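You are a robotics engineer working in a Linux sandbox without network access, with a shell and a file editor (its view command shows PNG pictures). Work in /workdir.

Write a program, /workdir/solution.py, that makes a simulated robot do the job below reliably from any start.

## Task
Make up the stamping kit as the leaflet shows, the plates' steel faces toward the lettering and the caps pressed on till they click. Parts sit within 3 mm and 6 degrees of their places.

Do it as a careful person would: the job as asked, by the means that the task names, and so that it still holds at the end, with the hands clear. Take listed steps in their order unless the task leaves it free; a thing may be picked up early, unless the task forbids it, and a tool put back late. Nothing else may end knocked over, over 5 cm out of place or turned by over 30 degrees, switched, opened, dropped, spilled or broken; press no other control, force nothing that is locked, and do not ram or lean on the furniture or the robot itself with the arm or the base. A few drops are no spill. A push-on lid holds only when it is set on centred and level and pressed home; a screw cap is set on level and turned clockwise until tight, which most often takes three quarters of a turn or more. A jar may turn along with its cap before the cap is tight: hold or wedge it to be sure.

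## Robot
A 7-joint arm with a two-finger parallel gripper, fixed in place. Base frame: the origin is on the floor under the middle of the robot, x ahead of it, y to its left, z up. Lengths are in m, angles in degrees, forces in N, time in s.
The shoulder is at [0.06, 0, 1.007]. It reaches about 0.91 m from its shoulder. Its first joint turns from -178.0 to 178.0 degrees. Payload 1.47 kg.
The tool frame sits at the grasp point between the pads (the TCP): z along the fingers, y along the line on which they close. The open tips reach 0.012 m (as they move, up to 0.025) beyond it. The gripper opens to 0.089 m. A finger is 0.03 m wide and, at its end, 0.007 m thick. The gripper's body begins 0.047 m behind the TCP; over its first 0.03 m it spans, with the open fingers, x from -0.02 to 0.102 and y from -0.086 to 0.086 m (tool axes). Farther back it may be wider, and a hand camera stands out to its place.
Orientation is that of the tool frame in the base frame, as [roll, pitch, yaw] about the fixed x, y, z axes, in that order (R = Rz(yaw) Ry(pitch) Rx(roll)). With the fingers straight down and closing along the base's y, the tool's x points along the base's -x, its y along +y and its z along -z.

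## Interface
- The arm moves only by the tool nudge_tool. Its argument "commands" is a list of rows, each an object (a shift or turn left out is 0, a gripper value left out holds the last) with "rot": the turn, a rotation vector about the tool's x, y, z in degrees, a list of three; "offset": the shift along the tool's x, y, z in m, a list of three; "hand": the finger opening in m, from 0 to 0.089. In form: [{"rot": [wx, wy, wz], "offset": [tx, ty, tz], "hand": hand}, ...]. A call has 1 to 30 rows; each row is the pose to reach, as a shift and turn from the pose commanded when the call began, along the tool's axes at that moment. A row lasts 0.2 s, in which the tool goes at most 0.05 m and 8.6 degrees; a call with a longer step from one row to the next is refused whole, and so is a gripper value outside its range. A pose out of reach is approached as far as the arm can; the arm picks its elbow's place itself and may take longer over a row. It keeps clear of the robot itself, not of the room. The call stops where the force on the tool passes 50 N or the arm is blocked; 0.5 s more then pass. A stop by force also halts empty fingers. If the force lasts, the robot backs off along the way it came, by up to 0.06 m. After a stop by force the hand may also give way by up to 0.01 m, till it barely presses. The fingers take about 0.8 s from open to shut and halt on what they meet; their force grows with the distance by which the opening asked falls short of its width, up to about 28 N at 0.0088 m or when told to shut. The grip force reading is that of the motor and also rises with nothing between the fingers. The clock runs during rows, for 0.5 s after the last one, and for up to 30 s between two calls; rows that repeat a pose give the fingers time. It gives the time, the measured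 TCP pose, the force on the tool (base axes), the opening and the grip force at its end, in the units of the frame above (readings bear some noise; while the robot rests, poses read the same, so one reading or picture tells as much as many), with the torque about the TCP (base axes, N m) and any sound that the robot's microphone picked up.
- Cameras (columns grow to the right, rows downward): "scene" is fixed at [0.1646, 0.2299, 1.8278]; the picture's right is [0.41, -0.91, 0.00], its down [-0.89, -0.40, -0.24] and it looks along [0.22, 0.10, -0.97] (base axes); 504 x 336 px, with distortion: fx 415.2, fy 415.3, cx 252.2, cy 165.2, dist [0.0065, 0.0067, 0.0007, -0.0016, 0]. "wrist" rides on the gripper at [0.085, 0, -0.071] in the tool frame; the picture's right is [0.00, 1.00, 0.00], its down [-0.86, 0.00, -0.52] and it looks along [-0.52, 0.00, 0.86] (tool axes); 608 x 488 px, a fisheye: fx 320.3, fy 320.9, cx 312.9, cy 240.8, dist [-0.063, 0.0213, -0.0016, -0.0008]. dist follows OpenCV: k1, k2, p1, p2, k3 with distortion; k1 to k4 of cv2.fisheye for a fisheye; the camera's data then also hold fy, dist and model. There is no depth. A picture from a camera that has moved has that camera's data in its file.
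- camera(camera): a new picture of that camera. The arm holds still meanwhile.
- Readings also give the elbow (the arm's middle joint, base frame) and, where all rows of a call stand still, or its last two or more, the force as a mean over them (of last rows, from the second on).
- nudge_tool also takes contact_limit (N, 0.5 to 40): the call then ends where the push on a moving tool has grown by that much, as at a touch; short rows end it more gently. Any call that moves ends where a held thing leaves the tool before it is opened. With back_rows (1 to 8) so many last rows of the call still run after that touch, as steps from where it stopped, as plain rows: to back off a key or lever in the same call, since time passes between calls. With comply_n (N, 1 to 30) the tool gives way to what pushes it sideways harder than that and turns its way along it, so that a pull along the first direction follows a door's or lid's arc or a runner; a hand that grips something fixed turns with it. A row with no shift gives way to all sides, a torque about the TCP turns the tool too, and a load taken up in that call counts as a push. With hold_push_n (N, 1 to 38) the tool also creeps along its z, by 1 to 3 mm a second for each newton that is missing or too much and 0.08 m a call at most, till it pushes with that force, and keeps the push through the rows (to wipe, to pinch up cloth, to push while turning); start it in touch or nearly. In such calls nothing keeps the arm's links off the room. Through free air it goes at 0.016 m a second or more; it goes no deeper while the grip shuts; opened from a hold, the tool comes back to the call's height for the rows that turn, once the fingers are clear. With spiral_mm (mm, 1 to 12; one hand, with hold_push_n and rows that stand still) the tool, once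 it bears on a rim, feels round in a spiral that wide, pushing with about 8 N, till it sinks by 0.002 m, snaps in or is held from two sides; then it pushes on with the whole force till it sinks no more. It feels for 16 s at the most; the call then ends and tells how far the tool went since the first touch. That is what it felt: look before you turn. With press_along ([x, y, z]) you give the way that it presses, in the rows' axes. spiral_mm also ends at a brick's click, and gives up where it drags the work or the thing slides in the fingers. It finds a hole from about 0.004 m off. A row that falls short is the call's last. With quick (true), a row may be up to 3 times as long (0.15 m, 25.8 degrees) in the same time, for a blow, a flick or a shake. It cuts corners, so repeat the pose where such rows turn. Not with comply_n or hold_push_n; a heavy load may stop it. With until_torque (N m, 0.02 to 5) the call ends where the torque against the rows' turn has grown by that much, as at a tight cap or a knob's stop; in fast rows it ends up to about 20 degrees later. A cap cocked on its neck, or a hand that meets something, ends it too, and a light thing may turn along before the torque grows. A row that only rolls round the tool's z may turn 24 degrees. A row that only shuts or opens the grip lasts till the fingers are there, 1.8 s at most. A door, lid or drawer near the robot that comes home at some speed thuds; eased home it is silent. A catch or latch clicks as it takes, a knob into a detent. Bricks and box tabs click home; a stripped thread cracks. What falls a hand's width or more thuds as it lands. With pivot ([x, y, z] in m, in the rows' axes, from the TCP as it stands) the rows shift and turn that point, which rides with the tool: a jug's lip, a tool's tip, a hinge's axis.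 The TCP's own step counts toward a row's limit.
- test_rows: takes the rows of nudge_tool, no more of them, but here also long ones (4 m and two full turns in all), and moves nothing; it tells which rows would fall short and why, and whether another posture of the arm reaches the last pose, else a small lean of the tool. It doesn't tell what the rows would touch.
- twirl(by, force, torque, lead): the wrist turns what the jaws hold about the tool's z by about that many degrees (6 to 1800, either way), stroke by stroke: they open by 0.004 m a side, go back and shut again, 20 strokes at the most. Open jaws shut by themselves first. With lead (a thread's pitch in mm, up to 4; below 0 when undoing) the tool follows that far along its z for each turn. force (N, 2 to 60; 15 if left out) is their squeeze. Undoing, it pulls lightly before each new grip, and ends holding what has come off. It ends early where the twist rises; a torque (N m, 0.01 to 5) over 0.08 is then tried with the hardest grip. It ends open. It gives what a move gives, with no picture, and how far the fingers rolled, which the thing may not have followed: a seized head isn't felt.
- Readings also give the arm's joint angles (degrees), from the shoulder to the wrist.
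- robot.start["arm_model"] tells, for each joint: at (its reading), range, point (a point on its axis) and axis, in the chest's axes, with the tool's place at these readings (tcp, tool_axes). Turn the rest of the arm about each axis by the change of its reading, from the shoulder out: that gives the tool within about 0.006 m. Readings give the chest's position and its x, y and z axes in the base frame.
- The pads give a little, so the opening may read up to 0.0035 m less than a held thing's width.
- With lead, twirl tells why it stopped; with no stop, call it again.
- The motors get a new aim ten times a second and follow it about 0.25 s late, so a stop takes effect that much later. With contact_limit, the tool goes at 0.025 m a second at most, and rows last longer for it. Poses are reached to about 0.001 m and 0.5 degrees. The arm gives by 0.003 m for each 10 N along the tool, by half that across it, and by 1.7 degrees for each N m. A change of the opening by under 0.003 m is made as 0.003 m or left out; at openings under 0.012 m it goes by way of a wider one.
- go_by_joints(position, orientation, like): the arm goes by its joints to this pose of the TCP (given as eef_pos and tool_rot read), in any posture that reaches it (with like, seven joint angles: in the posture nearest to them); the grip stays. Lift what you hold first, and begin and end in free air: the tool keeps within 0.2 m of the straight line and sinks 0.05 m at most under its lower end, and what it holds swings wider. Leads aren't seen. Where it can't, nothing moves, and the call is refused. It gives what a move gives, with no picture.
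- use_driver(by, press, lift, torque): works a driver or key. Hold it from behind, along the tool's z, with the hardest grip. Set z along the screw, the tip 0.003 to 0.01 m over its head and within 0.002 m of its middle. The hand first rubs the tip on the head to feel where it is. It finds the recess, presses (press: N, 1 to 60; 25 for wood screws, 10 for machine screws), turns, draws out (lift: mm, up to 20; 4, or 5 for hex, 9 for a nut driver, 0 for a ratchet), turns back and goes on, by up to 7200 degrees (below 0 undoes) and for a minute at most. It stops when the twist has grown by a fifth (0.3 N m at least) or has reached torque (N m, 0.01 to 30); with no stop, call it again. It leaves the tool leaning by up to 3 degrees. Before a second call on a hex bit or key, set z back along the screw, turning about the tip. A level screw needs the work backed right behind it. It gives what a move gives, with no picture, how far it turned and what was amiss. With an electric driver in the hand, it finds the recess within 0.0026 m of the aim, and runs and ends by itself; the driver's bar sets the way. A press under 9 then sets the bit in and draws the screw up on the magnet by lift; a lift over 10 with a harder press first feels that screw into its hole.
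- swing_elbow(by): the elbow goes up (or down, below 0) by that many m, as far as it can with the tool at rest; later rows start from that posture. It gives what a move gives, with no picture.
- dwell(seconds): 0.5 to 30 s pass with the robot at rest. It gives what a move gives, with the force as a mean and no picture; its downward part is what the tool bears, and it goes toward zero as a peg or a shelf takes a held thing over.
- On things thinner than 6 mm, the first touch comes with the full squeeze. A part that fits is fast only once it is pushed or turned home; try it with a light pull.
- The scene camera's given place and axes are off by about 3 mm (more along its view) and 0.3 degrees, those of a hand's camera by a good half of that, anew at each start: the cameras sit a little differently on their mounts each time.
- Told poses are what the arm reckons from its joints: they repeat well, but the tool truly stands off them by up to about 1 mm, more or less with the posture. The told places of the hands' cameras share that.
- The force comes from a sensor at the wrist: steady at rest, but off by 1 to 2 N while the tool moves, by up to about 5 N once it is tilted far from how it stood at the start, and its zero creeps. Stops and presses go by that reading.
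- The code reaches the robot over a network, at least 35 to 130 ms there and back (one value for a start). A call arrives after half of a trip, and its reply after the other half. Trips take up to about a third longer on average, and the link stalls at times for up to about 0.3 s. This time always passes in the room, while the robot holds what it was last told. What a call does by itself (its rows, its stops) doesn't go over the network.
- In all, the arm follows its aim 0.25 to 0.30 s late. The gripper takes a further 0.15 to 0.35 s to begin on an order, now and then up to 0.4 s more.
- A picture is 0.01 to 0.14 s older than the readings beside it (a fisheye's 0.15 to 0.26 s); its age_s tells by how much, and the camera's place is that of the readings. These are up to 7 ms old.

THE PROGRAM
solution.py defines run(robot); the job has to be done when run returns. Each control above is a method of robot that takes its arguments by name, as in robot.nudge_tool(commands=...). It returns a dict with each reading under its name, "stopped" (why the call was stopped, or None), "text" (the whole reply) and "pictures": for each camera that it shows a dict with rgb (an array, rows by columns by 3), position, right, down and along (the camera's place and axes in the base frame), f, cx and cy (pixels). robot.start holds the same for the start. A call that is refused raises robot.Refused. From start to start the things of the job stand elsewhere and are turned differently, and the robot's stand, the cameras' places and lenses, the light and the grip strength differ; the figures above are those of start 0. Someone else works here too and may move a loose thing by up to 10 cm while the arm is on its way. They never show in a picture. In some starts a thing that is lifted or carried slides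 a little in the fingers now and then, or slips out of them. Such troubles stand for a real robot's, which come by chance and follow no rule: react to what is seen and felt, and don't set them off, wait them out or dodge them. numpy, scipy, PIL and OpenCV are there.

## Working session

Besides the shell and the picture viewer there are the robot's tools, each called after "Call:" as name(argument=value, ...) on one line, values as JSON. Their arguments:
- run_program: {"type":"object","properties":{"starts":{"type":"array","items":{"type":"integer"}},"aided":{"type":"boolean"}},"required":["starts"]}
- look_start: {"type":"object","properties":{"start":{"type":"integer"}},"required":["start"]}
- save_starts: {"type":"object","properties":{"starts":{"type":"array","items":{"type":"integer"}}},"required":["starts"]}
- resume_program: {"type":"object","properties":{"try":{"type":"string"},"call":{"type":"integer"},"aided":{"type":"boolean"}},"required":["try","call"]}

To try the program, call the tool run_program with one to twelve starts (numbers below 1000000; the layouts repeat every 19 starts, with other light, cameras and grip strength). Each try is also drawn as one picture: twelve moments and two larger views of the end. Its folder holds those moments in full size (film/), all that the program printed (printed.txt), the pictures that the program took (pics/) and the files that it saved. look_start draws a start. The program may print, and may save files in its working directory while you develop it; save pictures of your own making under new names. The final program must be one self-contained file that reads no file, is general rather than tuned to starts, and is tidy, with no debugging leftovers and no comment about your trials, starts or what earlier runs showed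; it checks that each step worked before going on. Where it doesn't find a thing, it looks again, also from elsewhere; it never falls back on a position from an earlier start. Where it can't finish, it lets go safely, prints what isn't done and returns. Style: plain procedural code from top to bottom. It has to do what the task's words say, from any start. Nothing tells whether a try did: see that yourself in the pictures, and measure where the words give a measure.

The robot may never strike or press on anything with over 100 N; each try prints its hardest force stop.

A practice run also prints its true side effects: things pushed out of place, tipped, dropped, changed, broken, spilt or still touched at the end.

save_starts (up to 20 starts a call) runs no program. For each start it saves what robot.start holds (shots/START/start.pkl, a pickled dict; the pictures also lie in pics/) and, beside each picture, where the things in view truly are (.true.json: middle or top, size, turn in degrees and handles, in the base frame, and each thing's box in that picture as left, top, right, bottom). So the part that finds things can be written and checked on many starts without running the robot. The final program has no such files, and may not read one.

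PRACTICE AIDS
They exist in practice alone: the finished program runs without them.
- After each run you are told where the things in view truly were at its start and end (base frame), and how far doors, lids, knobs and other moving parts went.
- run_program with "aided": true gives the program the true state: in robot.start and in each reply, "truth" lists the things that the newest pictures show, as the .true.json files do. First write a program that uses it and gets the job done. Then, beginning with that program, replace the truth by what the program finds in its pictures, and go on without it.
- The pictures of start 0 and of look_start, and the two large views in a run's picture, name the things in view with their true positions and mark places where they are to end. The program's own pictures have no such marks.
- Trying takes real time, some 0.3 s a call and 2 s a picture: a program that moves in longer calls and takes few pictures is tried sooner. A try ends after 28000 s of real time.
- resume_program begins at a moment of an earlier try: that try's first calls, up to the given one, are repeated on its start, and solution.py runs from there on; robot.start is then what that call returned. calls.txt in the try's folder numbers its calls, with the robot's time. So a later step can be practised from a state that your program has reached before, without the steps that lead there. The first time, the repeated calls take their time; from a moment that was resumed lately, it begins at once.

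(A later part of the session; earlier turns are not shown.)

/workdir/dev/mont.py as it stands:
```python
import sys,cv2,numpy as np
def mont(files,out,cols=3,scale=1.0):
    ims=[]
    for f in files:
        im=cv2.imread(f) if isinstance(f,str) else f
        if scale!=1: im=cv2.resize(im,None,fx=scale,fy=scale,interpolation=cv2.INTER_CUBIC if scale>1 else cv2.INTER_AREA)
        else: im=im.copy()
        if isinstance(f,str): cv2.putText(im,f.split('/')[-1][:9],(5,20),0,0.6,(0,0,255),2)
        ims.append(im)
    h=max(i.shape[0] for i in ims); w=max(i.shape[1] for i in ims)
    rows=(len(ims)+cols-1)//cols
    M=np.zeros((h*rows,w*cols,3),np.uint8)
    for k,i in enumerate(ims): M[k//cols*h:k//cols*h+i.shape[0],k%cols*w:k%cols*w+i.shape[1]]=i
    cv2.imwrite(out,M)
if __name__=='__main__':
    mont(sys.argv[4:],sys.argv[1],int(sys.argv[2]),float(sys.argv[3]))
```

```bash
cd /workdir; ls; wc src/*.py dev/*.py
```

```text
dev
pics
runs
shots
solution.py
src
start0
  161  1000  7463 src/a_head.py
  171  1273  9958 src/b_see.py
  200  1417 10988 src/c_find.py
   62   191  3955 dev/calib0.py
   31    74  1648 dev/cam.py
  116   300  6028 dev/collect0.py
    5    14   254 dev/data.py
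  147   421  8602 dev/exp1.py
  171   510 10095 dev/exp2.py
   36   100  1582 dev/explib.py
   22    68   990 dev/fing0.py
   48   131  2936 dev/fing1.py
   60   146  3278 dev/kin0.py
   31   120  2181 dev/lib.py
   16    50   772 dev/mont.py
   18    96  1059 dev/posetest.py
   28   134  1818 dev/profile.py
   55   192  3657 dev/samples.py
   15    46  1136 dev/scat.py
   23   117  1841 dev/survtest.py
   12    52   770 dev/tab.py
   34   162  2100 dev/tune.py
 1462  6614 83111 total
```

```bash
cd /workdir; cat src/a_head.py src/b_see.py
```

```text
"""Makes up the stamping kit: finds the parts with the hand camera and sets them into the caddy."""
import cv2
import numpy as np
from scipy import ndimage
from scipy.spatial.transform import Rotation

UP = np.array([0.0, 0.0, 1.0])
TIP = 0.0245            # reach of the nearly shut finger tips beyond the TCP
WIDE = 0.089            # full opening
CAMERA = np.array([0.085, 0.0, -0.070])     # hand camera in the tool frame
CAMERA_AXIS = np.array([-0.517, 0.0, 0.856])

# Sizes of the kit's things. Round parts: sections of (colour, [(height, radius), ...]); None is the part's own colour.
CADDY = np.array([0.304, 0.160, 0.030])
DEPTH = 0.016           # of the caddy's holes and slots
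LEAFLET = np.array([0.420, 0.003, 0.297])
LEAFLET_LEAN = 30.0
MAT = 0.008
FLAT = {"plate": np.array([0.125, 0.003, 0.074]), "scraper": np.array([0.080, 0.002, 0.050])}
ROUND = {
    "barrel": [(None, [(0, 0.0162), (0.001, 0.017), (0.0324, 0.017)]), ("steel", [(0.0324, 0.017), (0.040, 0.015)])],
    "head": [(None, [(0, 0.0115), (0.010, 0.0115)]),
             (None, [(0.010, 0.0136), (0.0186, 0.0136), (0.0225, 0.0117), (0.025, 0.006)])],
    "cap": [(None, [(0, 0.0181), (0.028, 0.0181)])],
    "polish": [(None, [(0, 0.0105), (0.002, 0.0133), (0.0264, 0.0133), (0.031, 0.010), (0.0317, 0.007)]),
               ("black", [(0.0317, 0.0076), (0.058, 0.0076)])],
}

# The leaflet's steps in order: kind, colour and place in the caddy's frame (x to the holes' end, lettering on -y).
KIT = [("barrel", "teal", 0.0241, 0.042), ("barrel", "purple", 0.0743, 0.042), ("barrel", "pink", 0.1243, 0.042),
       ("head", "rose", 0.0241, 0.042), ("head", "rose", 0.0743, 0.042), ("head", "rose", 0.1243, 0.042),
       ("cap", "white", 0.0241, 0.042), ("cap", "white", 0.0743, 0.042), ("cap", "white", 0.1243, 0.042),
       ("polish", "white", 0.0043, -0.042), ("polish", "gold", 0.0454, -0.042),
       ("polish", "red", 0.0864, -0.042), ("polish", "green", 0.1274, -0.042),
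       ("plate", "blue", -0.075, 0.060), ("plate", "gold", -0.075, 0.028), ("plate", "red", -0.075, -0.0043),
       ("scraper", "orange", -0.090, -0.0466)]
OPENING = {"barrel": 0.0183, "polish": 0.0148, "plate": (0.0641, 0.0026), "scraper": (0.0416, 0.002)}

# Colours as log(red/green), log(blue/green), log(brightness); then the spreads: along a direction (degrees) of the
# first two, across it, and of the brightness.
COLOURS = {
    "table": (0.22, -0.39, 4.85, -62, 0.060, 0.020, 0.30),
    "mat": (0.08, 0.12, 4.95, 70, 0.035, 0.020, 0.30),
    "caddy": (0.25, -0.22, 4.55, -48, 0.090, 0.022, 0.28),
    "black": (0.12, -0.04, 3.50, -65, 0.130, 0.070, 0.28),
    "grey": (0.04, -0.06, 4.40, -55, 0.055, 0.025, 0.30),
    "white": (0.05, -0.08, 5.25, -55, 0.055, 0.022, 0.28),
    "rose": (0.22, -0.08, 5.20, -30, 0.055, 0.035, 0.25),
    "pink": (0.60, 0.15, 4.70, -70, 0.100, 0.085, 0.28),
    "teal": (-0.72, 0.03, 4.40, 3, 0.280, 0.050, 0.30),
    "purple": (0.47, 0.67, 4.35, 55, 0.200, 0.060, 0.30),
    "red": (1.20, 0.18, 4.25, 17, 0.270, 0.130, 0.30),
    "green": (-0.47, -0.47, 4.15, 42, 0.250, 0.080, 0.30),
    "gold": (0.36, -1.50, 4.60, -88, 0.400, 0.070, 0.35),
    "blue": (-0.33, 0.67, 4.40, -55, 0.200, 0.090, 0.30),
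    "orange": (0.82, -0.80, 4.70, -65, 0.180, 0.060, 0.30),
}

CELL = 0.004            # of the grid on which the table is mapped
GRID = np.dstack(np.meshgrid(np.arange(-0.3, 1.2, CELL), np.arange(-1.0, 1.2, CELL), indexing="ij"))

arm = {}        # the robot, its model and its last readings
world = {}      # what has been seen: caddy, leaflet, mats, parts, walls


# ---------------------------------------------------------------- geometry

def unit(v):
    return v / np.maximum(np.linalg.norm(v, axis=-1, keepdims=True), 1e-12)


def turn(axes, angles):
    return Rotation.from_euler(axes, angles, degrees=True).as_matrix()


def bearing(v):
    return np.degrees(np.arctan2(v[..., 1], v[..., 0]))


def angle(a, b):
    return np.degrees(np.arccos(np.clip(np.sum(a * b, -1), -1, 1)))


def tool_frame(heading, lean=0.0):
    """Fingers down with the camera on the side of heading; lean swings the tips toward that side."""
    return turn("yz", [-lean, heading]) @ np.diag([1.0, -1.0, -1.0])


def block(p, R, size, **more):
    return {"p": np.array(p, float), "R": R, "size": np.array(size, float), **more}


def corners(size):
    return (np.indices((2, 2, 2)).reshape(3, -1).T - 0.5) * size


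def placed(thing, points):
    return thing["p"] + points @ thing["R"].T


def ring(radius, height, count=32):
    a = np.arange(count) * 2 * np.pi / count
    return np.c_[radius * np.cos(a), radius * np.sin(a), np.full(count, height)]


def new_part(kind, colour, p, R):
    """A part with its outline as convex sections, each a point cloud with a colour."""
    if kind in FLAT:
        return block(p, R, FLAT[kind], kind=kind, colour=colour, sections=[(corners(FLAT[kind]), colour)])
    height, radius = np.max([point for _, profile in ROUND[kind] for point in profile], 0)
    sections = [(np.vstack([ring(r, h - height / 2) for h, r in profile]), own or colour) for own, profile in ROUND[kind]]
    return block(p, R, [2 * radius, 2 * radius, height], kind=kind, colour=colour, sections=sections)


def new_caddy(p, R):
    sections = [(corners(CADDY), "caddy")]
    for kind, _, x, y in KIT:
        if kind in OPENING:
            rim = corners([*OPENING[kind], 0])[::2] * 2 if kind in FLAT else ring(OPENING[kind], 0)
            sections.append((rim + [x, y, CADDY[2] / 2], "dark"))
    return block(p, R, CADDY, sections=sections)


def tip_reach(gap):
    return -0.030 + np.sqrt(0.055 ** 2 - (gap / 2 - 0.009) ** 2)


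def finger_blocks(gap):
    """Pads, their backings and the links of both fingers, in the tool frame."""
    g, tip = gap / 2, tip_reach(gap)
    blocks = []
    for side in (1, -1):
        blocks.append(block([0, side * (g + 0.0037), tip - 0.020], np.eye(3), [0.032, 0.0074, 0.040]))
        blocks.append(block([0, side * (g + 0.011), tip - 0.033], np.eye(3), [0.016, 0.007, 0.034]))
        knuckle, root = np.array([0, side * (g + 0.016), tip - 0.044]), np.array([0, side * 0.040, -0.062])
        blocks.append(block(knuckle, np.eye(3), [0.030, 0.022, 0.020]))
        blocks.append(block((knuckle + root) / 2 + [0, side * 0.010, -0.006], np.eye(3), [0.030, 0.040, 0.030]))
    return blocks


def spacing(thing, places):
    """Signed distance of places (x, y) from the footprint of a thing."""
    R, size = thing["R"], thing["size"]
    way = unit(R[:2, 2] if thing.get("kind") in ROUND and abs(R[2, 2]) < 0.999 else R[:2, 0])
    axes = np.array([way, [-way[1], way[0]]]).T
    beyond = abs((places - thing["p"][:2]) @ axes) - abs(axes.T @ R[:2]) @ size / 2
    return np.linalg.norm(np.maximum(beyond, 0), axis=-1) + np.minimum(beyond.max(-1), 0)


def hidden(points, eye, things):
    """Which points have one of the things' boxes between them and the eye."""
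    covered = np.zeros(len(points), bool)
    if len(things) and len(points):
        frames, half = np.array([t["R"] for t in things]), np.array([t["size"] for t in things])[:, None] / 2
        start = (eye - np.array([t["p"] for t in things]))[:, None] @ frames
        way = (points - eye) @ frames + 1e-12
        near, far = (-half - start) / way, (half - start) / way
        enter, leave = np.minimum(near, far).max(2), np.maximum(near, far).min(2)
        covered = ((enter < leave) & (enter < 0.985) & (leave > 0)).any(0)
    return covered


# ---------------------------------------------------------------- pictures

def project(view, points):
    d = (points - view["eye"]) @ view["axes"].T
    r = np.hypot(d[..., 0], d[..., 1]) + 1e-12
    t = np.minimum(np.arctan2(r, d[..., 2]), 1.4)
    return d[..., :2] * (t * np.polyval(view["lens"], t * t) / r)[..., None] * view["f"] + view["centre"]


def sample(image, pixels):
    flat = pixels.reshape(len(pixels), -1, 2).astype(np.float32)
    return cv2.remap(image, flat, None, cv2.INTER_LINEAR).reshape(pixels.shape[:-1] + image.shape[2:])


def features(rgb):
    x = rgb + 10.0
    return np.stack([np.log(x[..., 0] / x[..., 1]), np.log(x[..., 2] / x[..., 1]), np.log(x.mean(-1))], -1)


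def balance(rgb, gain, tint):
    """Channel gains that give the table and the mats their usual brightness and, with tint, their usual colour."""
    pixels = rgb[::4, ::4].reshape(-1, 3)
    usual = np.array([COLOURS["table"][:3], COLOURS["mat"][:3]])
    for width in (0.08, 0.06, 0.04, 0.03, 0.03, 0.02, 0.02) if tint else (0.03, 0.03):
        miss = features(pixels * gain)[:, None] - usual
        weight = np.exp(-0.5 * ((miss / [width, width, 0.5]) ** 2).sum(2)) * [1, 4]
        u, v, light = (miss * weight[..., None]).sum((0, 1)) / (weight.sum() + 100)
        gain = gain * np.exp(-light - tint * np.array([u, 0, v]))
    return gain


def new_view(picture, p, R, gap):
    """A picture of the hand camera with its balanced colours, their classes and the pixels that the hand leaves free."""
    axes = np.array([picture["right"], picture["down"], picture["along"]], float)
    view = {"eye": np.array(picture["position"]) + R @ world.get("mount", np.zeros(3)), "axes": axes, "p": p, "R": R,
            "f": np.array([picture["f"], picture["fy"]]), "centre": np.array([picture["cx"], picture["cy"]]),
            "lens": np.r_[np.array(picture["dist"])[3::-1], 1.0]}
    raw = cv2.GaussianBlur(picture["rgb"].astype(np.float32), (0, 0), 0.7)
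    rows, columns = np.indices(raw.shape[:2]) - view["centre"][::-1, None, None]
    free = ((np.hypot(rows, columns) < 1.02 * view["f"][0]) & (rows < 0.57 * view["f"][1])).astype(np.uint8)
    for piece in finger_blocks(gap):
        outline = project(view, p + placed(piece, corners(piece["size"])) @ R.T)
        cv2.fillConvexPoly(free, cv2.convexHull(outline.round().astype(np.int32)), 0)
    view["free"] = cv2.erode(free, np.ones((5, 5)), borderValue=0).astype(np.float32)
    gain = balance(raw * view["free"][..., None], world.get("gain", np.ones(3)), "gain" not in world)
    world.setdefault("gain", gain)
    rgb = raw * gain.astype(np.float32)
    grey = rgb.mean(2, keepdims=True)
    view["image"] = np.dstack([grey, 2 * (rgb[..., ::2] - rgb[..., 1:2])])
    x, likely = features(rgb), {}
    for name, (u, v, light, way, along, across, spread) in COLOURS.items():
        miss = (x - np.float32([u, v, light])) @ np.float32(turn("z", way) / [along, across, spread])
        likely[name] = (1 + (miss ** 2).sum(2) / 6) ** -4.5 / (along * across * spread) ** 0.5
    total = sum(likely.values()) + 1e-3
    glare = np.clip((raw.max(2) - 240) / 10, 0, 1)
    view["is"] = {name: value / total * (1 - glare) for name, value in likely.items()}
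    view["is"]["white"] += glare * np.clip((raw.min(2) - 215) / 20, 0, 1)
    for name in ("rose", "gold"):
        view["is"][name] += 0.45 * glare
    view["is"]["rose"] += 0.3 * view["is"]["caddy"]
    view["is"]["ground"] = view["is"]["table"] + view["is"]["mat"]
    view["is"]["steel"] = view["is"]["white"] + view["is"]["grey"] + view["is"]["black"]
    return view


def hulls(view, thing):
    """Each section's silhouette as a loop of points in space, the nearest section first."""
    found = []
    for points, colour in thing["sections"]:
        points = placed(thing, points)
        ahead = unit(unit(points - view["eye"]).mean(0))
        right = unit(np.cross([0.36, 0.48, 0.8], ahead))
        d = (points - view["eye"]) @ np.array([right, np.cross(ahead, right), ahead]).T
        order = cv2.convexHull(np.float32(1000 * d[:, :2] / np.maximum(d[:, 2:], 1e-3)), returnPoints=False)[:, 0]
        found.append((np.linalg.norm(points.mean(0) - view["eye"]), points[order], colour))
    return [entry[1:] for entry in sorted(found, key=lambda entry: entry[0])]


def outline(view, thing):
    """Points along the visible edges of a thing, with their directions and the colour on their inner side."""
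    if "edges" in thing:
        return [(placed(thing, thing["edges"][0]), thing["edges"][1] @ thing["R"].T, "dark")]
    loops, edges = hulls(view, thing), []
    for k, (loop, colour) in enumerate(loops):
        way = np.roll(loop, -1, 0) - loop
        counts = np.ceil(np.linalg.norm(way, axis=1) / (0.004 if colour != "caddy" else 0.008)).astype(int)
        side = np.repeat(np.arange(len(loop)), counts)
        share = (np.arange(len(side)) - (np.cumsum(counts) - counts)[side] + 0.5) / counts[side]
        points, keep = loop[side] + share[:, None] * way[side], np.ones(len(side), bool)
        for j, (other, other_colour) in enumerate(loops):
            if "kind" in thing and (j < k or (j > k and other_colour == colour)):
                walls = unit(np.cross(other - view["eye"], np.roll(other, -1, 0) - other))
                keep &= ((points - view["eye"]) @ walls.T).min(1) < -0.0001
        edges.append((points[keep], unit(way[side][keep]), colour))
    return edges


def find_edges(view, points, ways, colour, reach):
    """Searches across each edge point; gives pixels per metre along the search, the edge's offset and its weight."""
    pixels = project(view, points + 1e-4 * np.vstack([np.zeros(3), np.eye(3)])[:, None])
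    slope = (pixels[1:] - pixels[0]).transpose(1, 2, 0) / 1e-4
    along = unit((slope @ ways[..., None])[..., 0])
    outward = along[:, ::-1] * [1, -1]
    steps = np.arange(-reach - 3, reach + 3.1, 0.5)
    line = pixels[0][:, None] + steps[:, None] * outward[:, None]
    image = (sample(view["image"], line + 0.7 * along[:, None]) + sample(view["image"], line - 0.7 * along[:, None])) / 2
    jump = image[:, 8:-4] - image[:, 4:-8]
    level = (image[:, 8:-4, 0] + image[:, 4:-8, 0]) / 2 + 30
    if colour == "dark":
        strength, fitting = np.maximum(jump[..., 0], 0), np.ones_like(level)
    else:
        own, ground = (ndimage.uniform_filter1d(sample(view["is"][name], line), 5, axis=1) for name in (colour, "ground"))
        strength = np.linalg.norm(jump, axis=2)
        fitting = own[:, 2:-10] - own[:, 10:-2]
        fitting += (ground[:, 10:-2] - ground[:, 2:-10]) * (0.1 + 0.4 * own[:, :-12] ** 0.25)
        fitting = np.clip(fitting + 0.1, 0.02, 1)
    steps, rows = steps[6:-6], np.arange(len(points))
    merit = np.sqrt(strength / level) * fitting * (1 - 0.3 * (steps / reach) ** 2)
    best = np.clip(merit.argmax(1), 2, len(steps) - 3)
    best += strength[rows[:, None], best[:, None] + [-1, 0, 1]].argmax(1) - 1
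    a, b, c = strength[rows[:, None], best[:, None] + [-1, 0, 1]].T
    offset = steps[best] + 0.5 * np.clip(0.5 * (a - c) / np.minimum(a - 2 * b + c, -1e-6), -1, 1)
    weight = np.clip(b / level[rows, best] / 0.12 - 0.2, 0, 1) * np.minimum(2 * fitting[rows, best], 1)
    return (outward[:, None] @ slope)[:, 0], offset, weight, sample(view["free"], pixels[0]) > 0.99


def fit(thing, views, slack, reaches, others=()):
    """Moves a copy of the thing onto its edges in the views. slack: likely shifts (m) and turns (deg) on its own axes.

    The copy's "match" is the share of its visible outline that lies on an edge, "seen" the count of visible points."""
    stiffness = 1 / (np.array(slack, float) * np.repeat([1, np.pi / 180], 3) + 1e-7) ** 2
    moved, x = dict(thing, match=0.0, seen=0), np.zeros(6)
    for reach in reaches:
        rows = []
        for view in views:
            for points, ways, colour in outline(view, moved):
                if len(points):
                    slope, offset, weight, visible = find_edges(view, points, ways, colour, reach)
                    visible = visible | ("edges" in thing)
                    lever = np.cross(points - moved["p"], slope)
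                    rows.append(np.c_[slope @ thing["R"], lever @ thing["R"], offset, weight][
                        visible & ~hidden(points, view["eye"], others)])
        rows = np.vstack(rows)
        if len(rows) < 8:
            return dict(moved, match=0.0, seen=0)
        slopes, offsets, step = rows[:, :6], rows[:, 6], np.zeros(6)
        for scale in (0.6, 0.4, 0.25, 0.2):
            weight = rows[:, 7] / (1 + ((offsets - slopes @ step) / (scale * reach + 0.2)) ** 2)
            step = np.linalg.solve(slopes.T * weight @ slopes + np.diag(stiffness),
                                   slopes.T * weight @ offsets - stiffness * x)
        x += step
        moved.update(p=thing["p"] + thing["R"] @ x[:3], R=thing["R"] @ Rotation.from_rotvec(x[3:]).as_matrix(),
                     match=np.mean(rows[:, 7] * np.exp(-((offsets - slopes @ step) / (0.5 * reach)) ** 2)), seen=len(rows))
    return moved


def calibrate(view):
    """Finds how the camera truly sits on the hand from the outline of the open fingers."""
    g = WIDE / 2 - 0.0001
    lines = [((0.0101, g, 0.00844), (-0.0119, g, 0.00844)), ((-0.0145, g, 0.0045), (-0.0145, g, -0.0245)),
             ((0.0136, g + 0.0057, 0.00996), (0.0136, g + 0.0033, 0.00996)),
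             ((0.0151, g + 0.0075, -0.0045), (0.0151, g + 0.0075, 0.0055)),
             ((0.0071, g + 0.0145, -0.0225), (0.0071, g + 0.0145, -0.0085))]
    points = np.vstack([np.linspace(a, b, 10) for a, b in lines])
    ways = -np.repeat([unit(np.subtract(b, a)) for a, b in lines], 10, 0)
    fingers = {"p": view["p"], "R": view["R"],
               "edges": (np.vstack([points, points * [1, -1, 1]]), np.vstack([ways, ways * [-1, 1, -1]]))}
    found = fit(fingers, [view], [0.004] * 3 + [0] * 3, (12, 8, 5, 3, 2, 2))
    return (view["p"] - found["p"]) @ view["R"], found["match"]
```

```bash
cd /workdir; cat src/c_find.py; cat dev/lib.py
```

```text
# ---------------------------------------------------------------- finding things

def frame_on(axis):
    side = unit(np.cross(axis, [0.6, 0.8, 0.0]) if abs(axis[2]) > 0.999 else np.cross(UP, axis))
    return np.array([np.cross(side, axis), side, axis]).T


def blob_centre(views, colour, guess):
    """The point where the lines of sight to the patch of that colour nearest to the guess meet."""
    offsets = np.array([(a, b) for a in range(-8, 9) for b in range(-8, 9) if a * a + b * b <= 64]) * 0.003
    for _ in range(6):
        normal, pull = 0.02 * np.eye(3), np.zeros(3)
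        for view in views:
            across = frame_on(unit(guess - view["eye"]))[:, :2]
            pixels = project(view, guess + offsets @ across.T)
            weight = sample(view["is"][colour], pixels) * sample(view["free"], pixels)
            normal += weight.mean() * across @ across.T
            pull += across @ (weight @ offsets) / len(weight)
        guess = guess + np.linalg.solve(normal, pull)
    return guess


def pose_round(kind, colour, guess, views, others):
    """Fits a round part that may stand, lie, lean or be upside down near the guess."""
    centre = blob_centre(views, colour, guess)
    scale = 0.2 / min(np.linalg.norm(view["eye"] - centre) for view in views)
    axes = [UP, -UP] + [turn("yz", [tilt, h]) @ UP for tilt, step in ((90, 45), (45, 60)) for h in range(0, 360, step)]
    tries = []
    for axis in axes if kind != "cap" else axes[:1] + axes[2:6] + axes[10:]:
        part = new_part(kind, colour, centre, frame_on(axis))
        part["p"] = centre + axis * {"polish": 0.013, "barrel": 0.005}.get(kind, 0)
        tries.append(fit(part, views, [0.006] * 3 + [20, 20, 0], [round(r * scale) + 2 for r in (9, 6, 3)], others))
    tries.sort(key=lambda part: -part["match"])
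    tries = [fit(part, views, [0.006] * 3 + [20, 20, 0], (5, 4, 3, 2, 2), others) for part in tries[:5]]
    best = max(tries, key=lambda part: part["match"])
    if kind == "cap" and best["R"][2, 2] < 0:
        best["R"] = frame_on(-best["R"][:, 2])
    for part in tries:
        for end in (UP, -UP):
            if angle(part["R"][:, 2], end) < 25:
                level = fit(dict(part, R=frame_on(end)), views, [0.006] * 3 + [0] * 3, (3, 2, 2), others)
                level["match"] += 0.04
                best = max(best, level, key=lambda part: part["match"])
    return best


def pose_flat(kind, colour, p, R, views, others):
    """Fits a plate or the scraper; its y axis then points to the coloured back, away from the steel face."""
    part = fit(new_part(kind, colour, p, R), views, [0.005, 0.005, 0.003, 3, 2, 5], (7, 5, 3, 2, 2), others)
    face = placed(part, np.array([(x, 0, z) for x in np.arange(-0.05, 0.051, 0.005) for z in (0.004, 0.010, 0.016)]))
    vote = 0.0
    for view in views:
        side = unit(view["eye"] - part["p"]) @ part["R"][:, 1]
        pixels = project(view, face)
        visible = sample(view["free"], pixels) * ~hidden(face, view["eye"], others)
        vote += side * (abs(side) > 0.15) * visible @ (sample(view["is"][colour], pixels) - 0.5)
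    if kind == "plate" and vote < 0:
        part["R"] = part["R"] @ turn("z", 180)
    return part


def floor_plan(views, height, colours):
    """For each cell of a level grid, how surely the views show each of the colours there."""
    cells = np.dstack([GRID, np.full(GRID.shape[:2], height)])
    sums, count = {name: 0.0 for name in colours}, 0.0
    for view in views:
        pixels = project(view, cells)
        weight = sample(view["free"], pixels) * np.clip(unit(view["eye"] - cells)[..., 2] - 0.35, 0, 1)
        count = count + weight
        for name in colours:
            sums[name] = sums[name] + weight * sample(view["is"][name], pixels)
    return {name: np.float32(total / (count + 0.05)) for name, total in sums.items()}


def best_fit(plan, zones, yaws):
    """The place and yaw at which a pattern of weighted rectangles (x0, x1, y0, y1, weight) suits the plan best."""
    span = np.arange(-62, 63) * CELL
    best = (-np.inf, None, None)
    for yaw in yaws:
        x, y = np.moveaxis(np.dstack(np.meshgrid(span, span, indexing="ij")) @ turn("z", yaw)[:2, :2], 2, 0)
        kernel = 0.0
        for x0, x1, y0, y1, weight in zones:
            inside = (x >= x0) & (x <= x1) & (y >= y0) & (y <= y1)
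            kernel = kernel + weight * inside / inside.sum()
        score = cv2.filter2D(plan, -1, np.float32(kernel), borderType=cv2.BORDER_CONSTANT)
        if score.max() > best[0]:
            best = (score.max(), GRID[np.unravel_index(score.argmax(), score.shape)], yaw)
    return best


def find_caddy(views):
    x, y, z = CADDY / 2
    plan = floor_plan(views, world["table"] + z, ["caddy"])["caddy"]
    _, centre, yaw = best_fit(plan, [(-x, x, -y, y, 1.7), (-x - 0.02, x + 0.02, -y - 0.02, y + 0.02, -1)], range(0, 180, 4))
    tries = [fit(new_caddy([*centre, world["table"] + z], turn("z", yaw + flip)), views, [0.02, 0.02, 0.01, 0, 0, 5],
                 (10, 7, 5, 3, 2, 2)) for flip in (0, 180)]
    return max(tries, key=lambda caddy: caddy["match"])


def find_leaflet(views, plan):
    x = LEAFLET[0] / 2
    zones = [(-x, x, 0, 0.04, 1), (-x, x, -0.03, 0, -1), (-x - 0.04, -x, -0.01, 0.03, -0.5), (x, x + 0.04, -0.01, 0.03, -0.5)]
    near = np.linalg.norm(GRID - world["caddy"]["p"][:2], axis=2) < 0.6
    _, foot, yaw = best_fit((plan["white"] - plan["table"]) * near, zones, bearing(world["caddy"]["p"]) + np.arange(-160, -19, 4))
    R = turn("xz", [-LEAFLET_LEAN, yaw])
    leaflet = block([*foot, world["table"]] + R[:, 2] * LEAFLET[2] / 2, R, LEAFLET, sections=[(corners(LEAFLET), "white")])
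    return fit(leaflet, views, [0.01, 0.01, 0.01, 1, 2, 3], (12, 8, 5, 3))


def find_mats(plan):
    """The lavender things as boxes: full rectangles are the flat mats, any other is a heap of cloth."""
    count, label = cv2.connectedComponents(cv2.morphologyEx(np.uint8(plan["mat"] > 0.3), cv2.MORPH_OPEN, np.ones((2, 2))))
    boxes = []
    for cells in sorted((GRID[label == k] for k in range(1, count)), key=len, reverse=True):
        if len(cells) * CELL ** 2 > 0.001 and all(spacing(box, cells.mean(0)) > 0 for box in boxes):
            centre, size, yaw = cv2.minAreaRect(np.float32(cells))
            box = block([*centre, world["table"]], turn("z", yaw), [*np.add(size, CELL), 2 * MAT])
            if np.mean(plan["table"][spacing(box, GRID) < -CELL] > 0.6) > 0.04:
                box["size"] += [0.01, 0.01, 0.10]
            boxes.append(box)
    return boxes


def find_walls(views):
    """For each cell of the grid, its distance from the nearest wall."""
    plan = floor_plan(views, world["table"], ["white", "grey"])
    solid = cv2.morphologyEx(np.uint8(plan["white"] + plan["grey"] > 0.7), cv2.MORPH_OPEN, np.ones((18, 18)))
    solid[np.linalg.norm(GRID - arm["shoulder"][:2], axis=2) < 0.45] = 0
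    return np.minimum(cv2.distanceTransform(1 - solid, cv2.DIST_L2, 5) * CELL, 1.0)


def best_views(views, point, others, count):
    """The nearest views in which the point is in plain sight."""
    def remoteness(view):
        pixels = project(view, point + corners(np.full(3, 0.02)))
        blocked = 1 - sample(view["free"], pixels).mean() + hidden(point[None], view["eye"], others)[0]
        return np.linalg.norm(view["eye"] - point) + 0.5 * blocked
    return sorted(views, key=remoteness)[:count]


def find_parts(views, wanted):
    """Adds the wanted parts (kind, colour) that the views show to the world's loose parts."""
    plan = floor_plan(views, world["table"] + 0.022, {colour for _, colour in wanted})
    for kind, colour in sorted(set(wanted), key=lambda w: (["plate", "scraper", "barrel", "head", "cap", "polish"].index(w[0]), w)):
        others, found = world["parts"] + list(world["set"].values()), []
        if kind in FLAT:
            x, _, z = FLAT[kind] / 2
            tops = floor_plan(views, world["table"] + MAT + 2 * z - 0.004, [colour])[colour]
            _, centre, yaw = best_fit(tops, [(-x, x, -0.004, 0.004, 1.5), (-x - 0.02, x + 0.02, -0.016, 0.016, -1)], range(0, 180, 6))
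            found = [pose_flat(kind, colour, [*centre, world["table"] + MAT + z], turn("z", yaw), views, others)]
        else:
            score = cv2.GaussianBlur(plan[colour], (0, 0), 1.5) - cv2.GaussianBlur(plan[colour], (0, 0), 8)
            score[(world["walls"] < 0.03) | (spacing(world["caddy"], GRID) < -0.012) * (colour == "rose")] = 0
            for other in others:
                score[spacing(other, GRID) < 0.003] = 0
            for _ in range(wanted.count((kind, colour)) + 3):
                if score.max() < 0.12 or sum(part["match"] > 0.6 for part in found) >= wanted.count((kind, colour)):
                    break
                guess = np.r_[GRID[np.unravel_index(score.argmax(), score.shape)], world["table"] + 0.022]
                score[np.linalg.norm(GRID - guess[:2], axis=2) < 0.025] = 0
                blockers = others + [world["caddy"]]
                found.append(pose_round(kind, colour, guess, best_views(views, guess, blockers, 3), blockers))
        room = wanted.count((kind, colour))
        for part in sorted(found, key=lambda part: -part["match"]):
            apart = all(np.linalg.norm(part["p"] - other["p"]) > 0.02 for other in world["parts"] + list(world["set"].values()))
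            if room and apart and part["match"] > 0.3 and -0.005 < part["p"][2] - world["table"] < 0.08:
                world["parts"].append(part)
                room -= 1


def read_scene(views):
    """Builds the world anew from the views of a survey; parts that are set stay with the caddy."""
    caddy = find_caddy(views)
    if caddy["match"] < 0.3:
        return False
    move_caddy(caddy)
    if "leaflet" not in world:
        world["table"] = caddy["p"][2] - CADDY[2] / 2
    plan = floor_plan(views, world["table"] + MAT / 2, ["white", "table", "mat"])
    world["leaflet"] = find_leaflet(views, plan)
    world["mats"], world["bare"] = find_mats(plan), plan["table"] + plan["mat"]
    rim = placed(world["leaflet"], np.array([(x, 0, z) for x in np.linspace(-0.52, 0.52, 9) for z in (-0.5, 0.52)]) * LEAFLET)
    for view in views:
        cv2.fillConvexPoly(view["free"], cv2.convexHull(project(view, rim).round().astype(np.int32)), 0)
    world["walls"], world["parts"] = find_walls(views), []
    find_parts(views, [step[:2] for k, step in enumerate(KIT) if k not in world["set"]])
    if "rack" not in world:
        world["rack"] = [block([*part["p"][:2], world["table"] + MAT], part["R"], [0.150, 0.038, 2 * DEPTH])
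                         for part in world["parts"] if part["kind"] in FLAT]
    return True


def move_caddy(caddy):
    """Takes the caddy's new pose, and carries the parts that are set in it along."""
    for part in world["set"].values():
        part["p"] = placed(caddy, (part["p"] - world["caddy"]["p"]) @ world["caddy"]["R"])
        part["R"] = caddy["R"] @ world["caddy"]["R"].T @ part["R"]
    world["caddy"] = caddy

import sys,glob,pickle,time; sys.path.insert(0,'/workdir/dev')
from mont import mont
exec(compile(''.join(open(f).read() for f in sorted(glob.glob('/workdir/src/*.py'))),'prog','exec'))
np.set_printoptions(suppress=True,linewidth=200,precision=2)
def logs(pat='00[78]_*',only=None):
    for d in sorted(glob.glob('/workdir/runs/'+pat),key=lambda d:int(d.split('start')[1])):
        s=int(d.split('start')[1])
        if only and s not in only: continue
        L=pickle.load(open(d+'/log.pkl','rb')); world.clear()
        r=L[0][1]; world['mount'],m=calibrate(mk(r)); yield s,L[:-2],L[-2][1]
def mk(r):
    v=new_view(r['pictures']['wrist'],*r['tcp'],r['gap']); v['rgb']=r['pictures']['wrist']['rgb']; return v
PAL={'table':(200,160,100),'mat':(170,150,220),'caddy':(110,60,30),'black':(0,0,0),'grey':(120,120,120),'white':(255,255,255),'rose':(255,170,170),'pink':(255,0,160),'teal':(0,200,200),'purple':(120,0,200),'red':(255,0,0),'green':(0,200,0),'gold':(255,255,0),'blue':(0,0,255),'orange':(255,120,0)}
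def labels(v):
    im=sum(v['is'][k][...,None]*np.array(c) for k,c in PAL.items())
    return np.clip(im*(.5+.5*v['free'][...,None]),0,255).astype(np.uint8)[...,::-1].copy()
def draw(v,things,centre=None,half=60,z=3,base=None):
    im=v['rgb'][...,::-1] if base is None else base
    c=project(v,centre).round() if centre is not None else None
    if c is None: o=np.zeros(2); im=cv2.resize(im,None,fx=z,fy=z,interpolation=cv2.INTER_CUBIC)
    else:
        o=c-half; im=cv2.warpAffine(im,np.float32([[z,0,(-o[0]+.5)*z-.5],[0,z,(-o[1]+.5)*z-.5]]),(2*half*z,2*half*z),flags=cv2.INTER_CUBIC)
    for t in things:
        if 'sections' not in t and 'edges' not in t: t=dict(t,sections=[(corners(t['size']),'x')])
        for P,_,_ in outline(v,t):
            for u in (project(v,P)-o+.5)*z-.5: cv2.circle(im,(int(round(u[0])),int(round(u[1]))),1,(0,255,0),-1)
    return im
NAMES={'silicone head':('head','rose'),'stamper cap':('cap','white'),'plain scraper':('scraper','orange'),'yellow backed plate':('plate','gold')}
def kc(t):
    n=t['name']; return NAMES.get(n) or (n.split()[-1],n.split()[0])
def truepart(t): return new_part(*kc(t),t['centre'],turn('z',t['yaw']))
```

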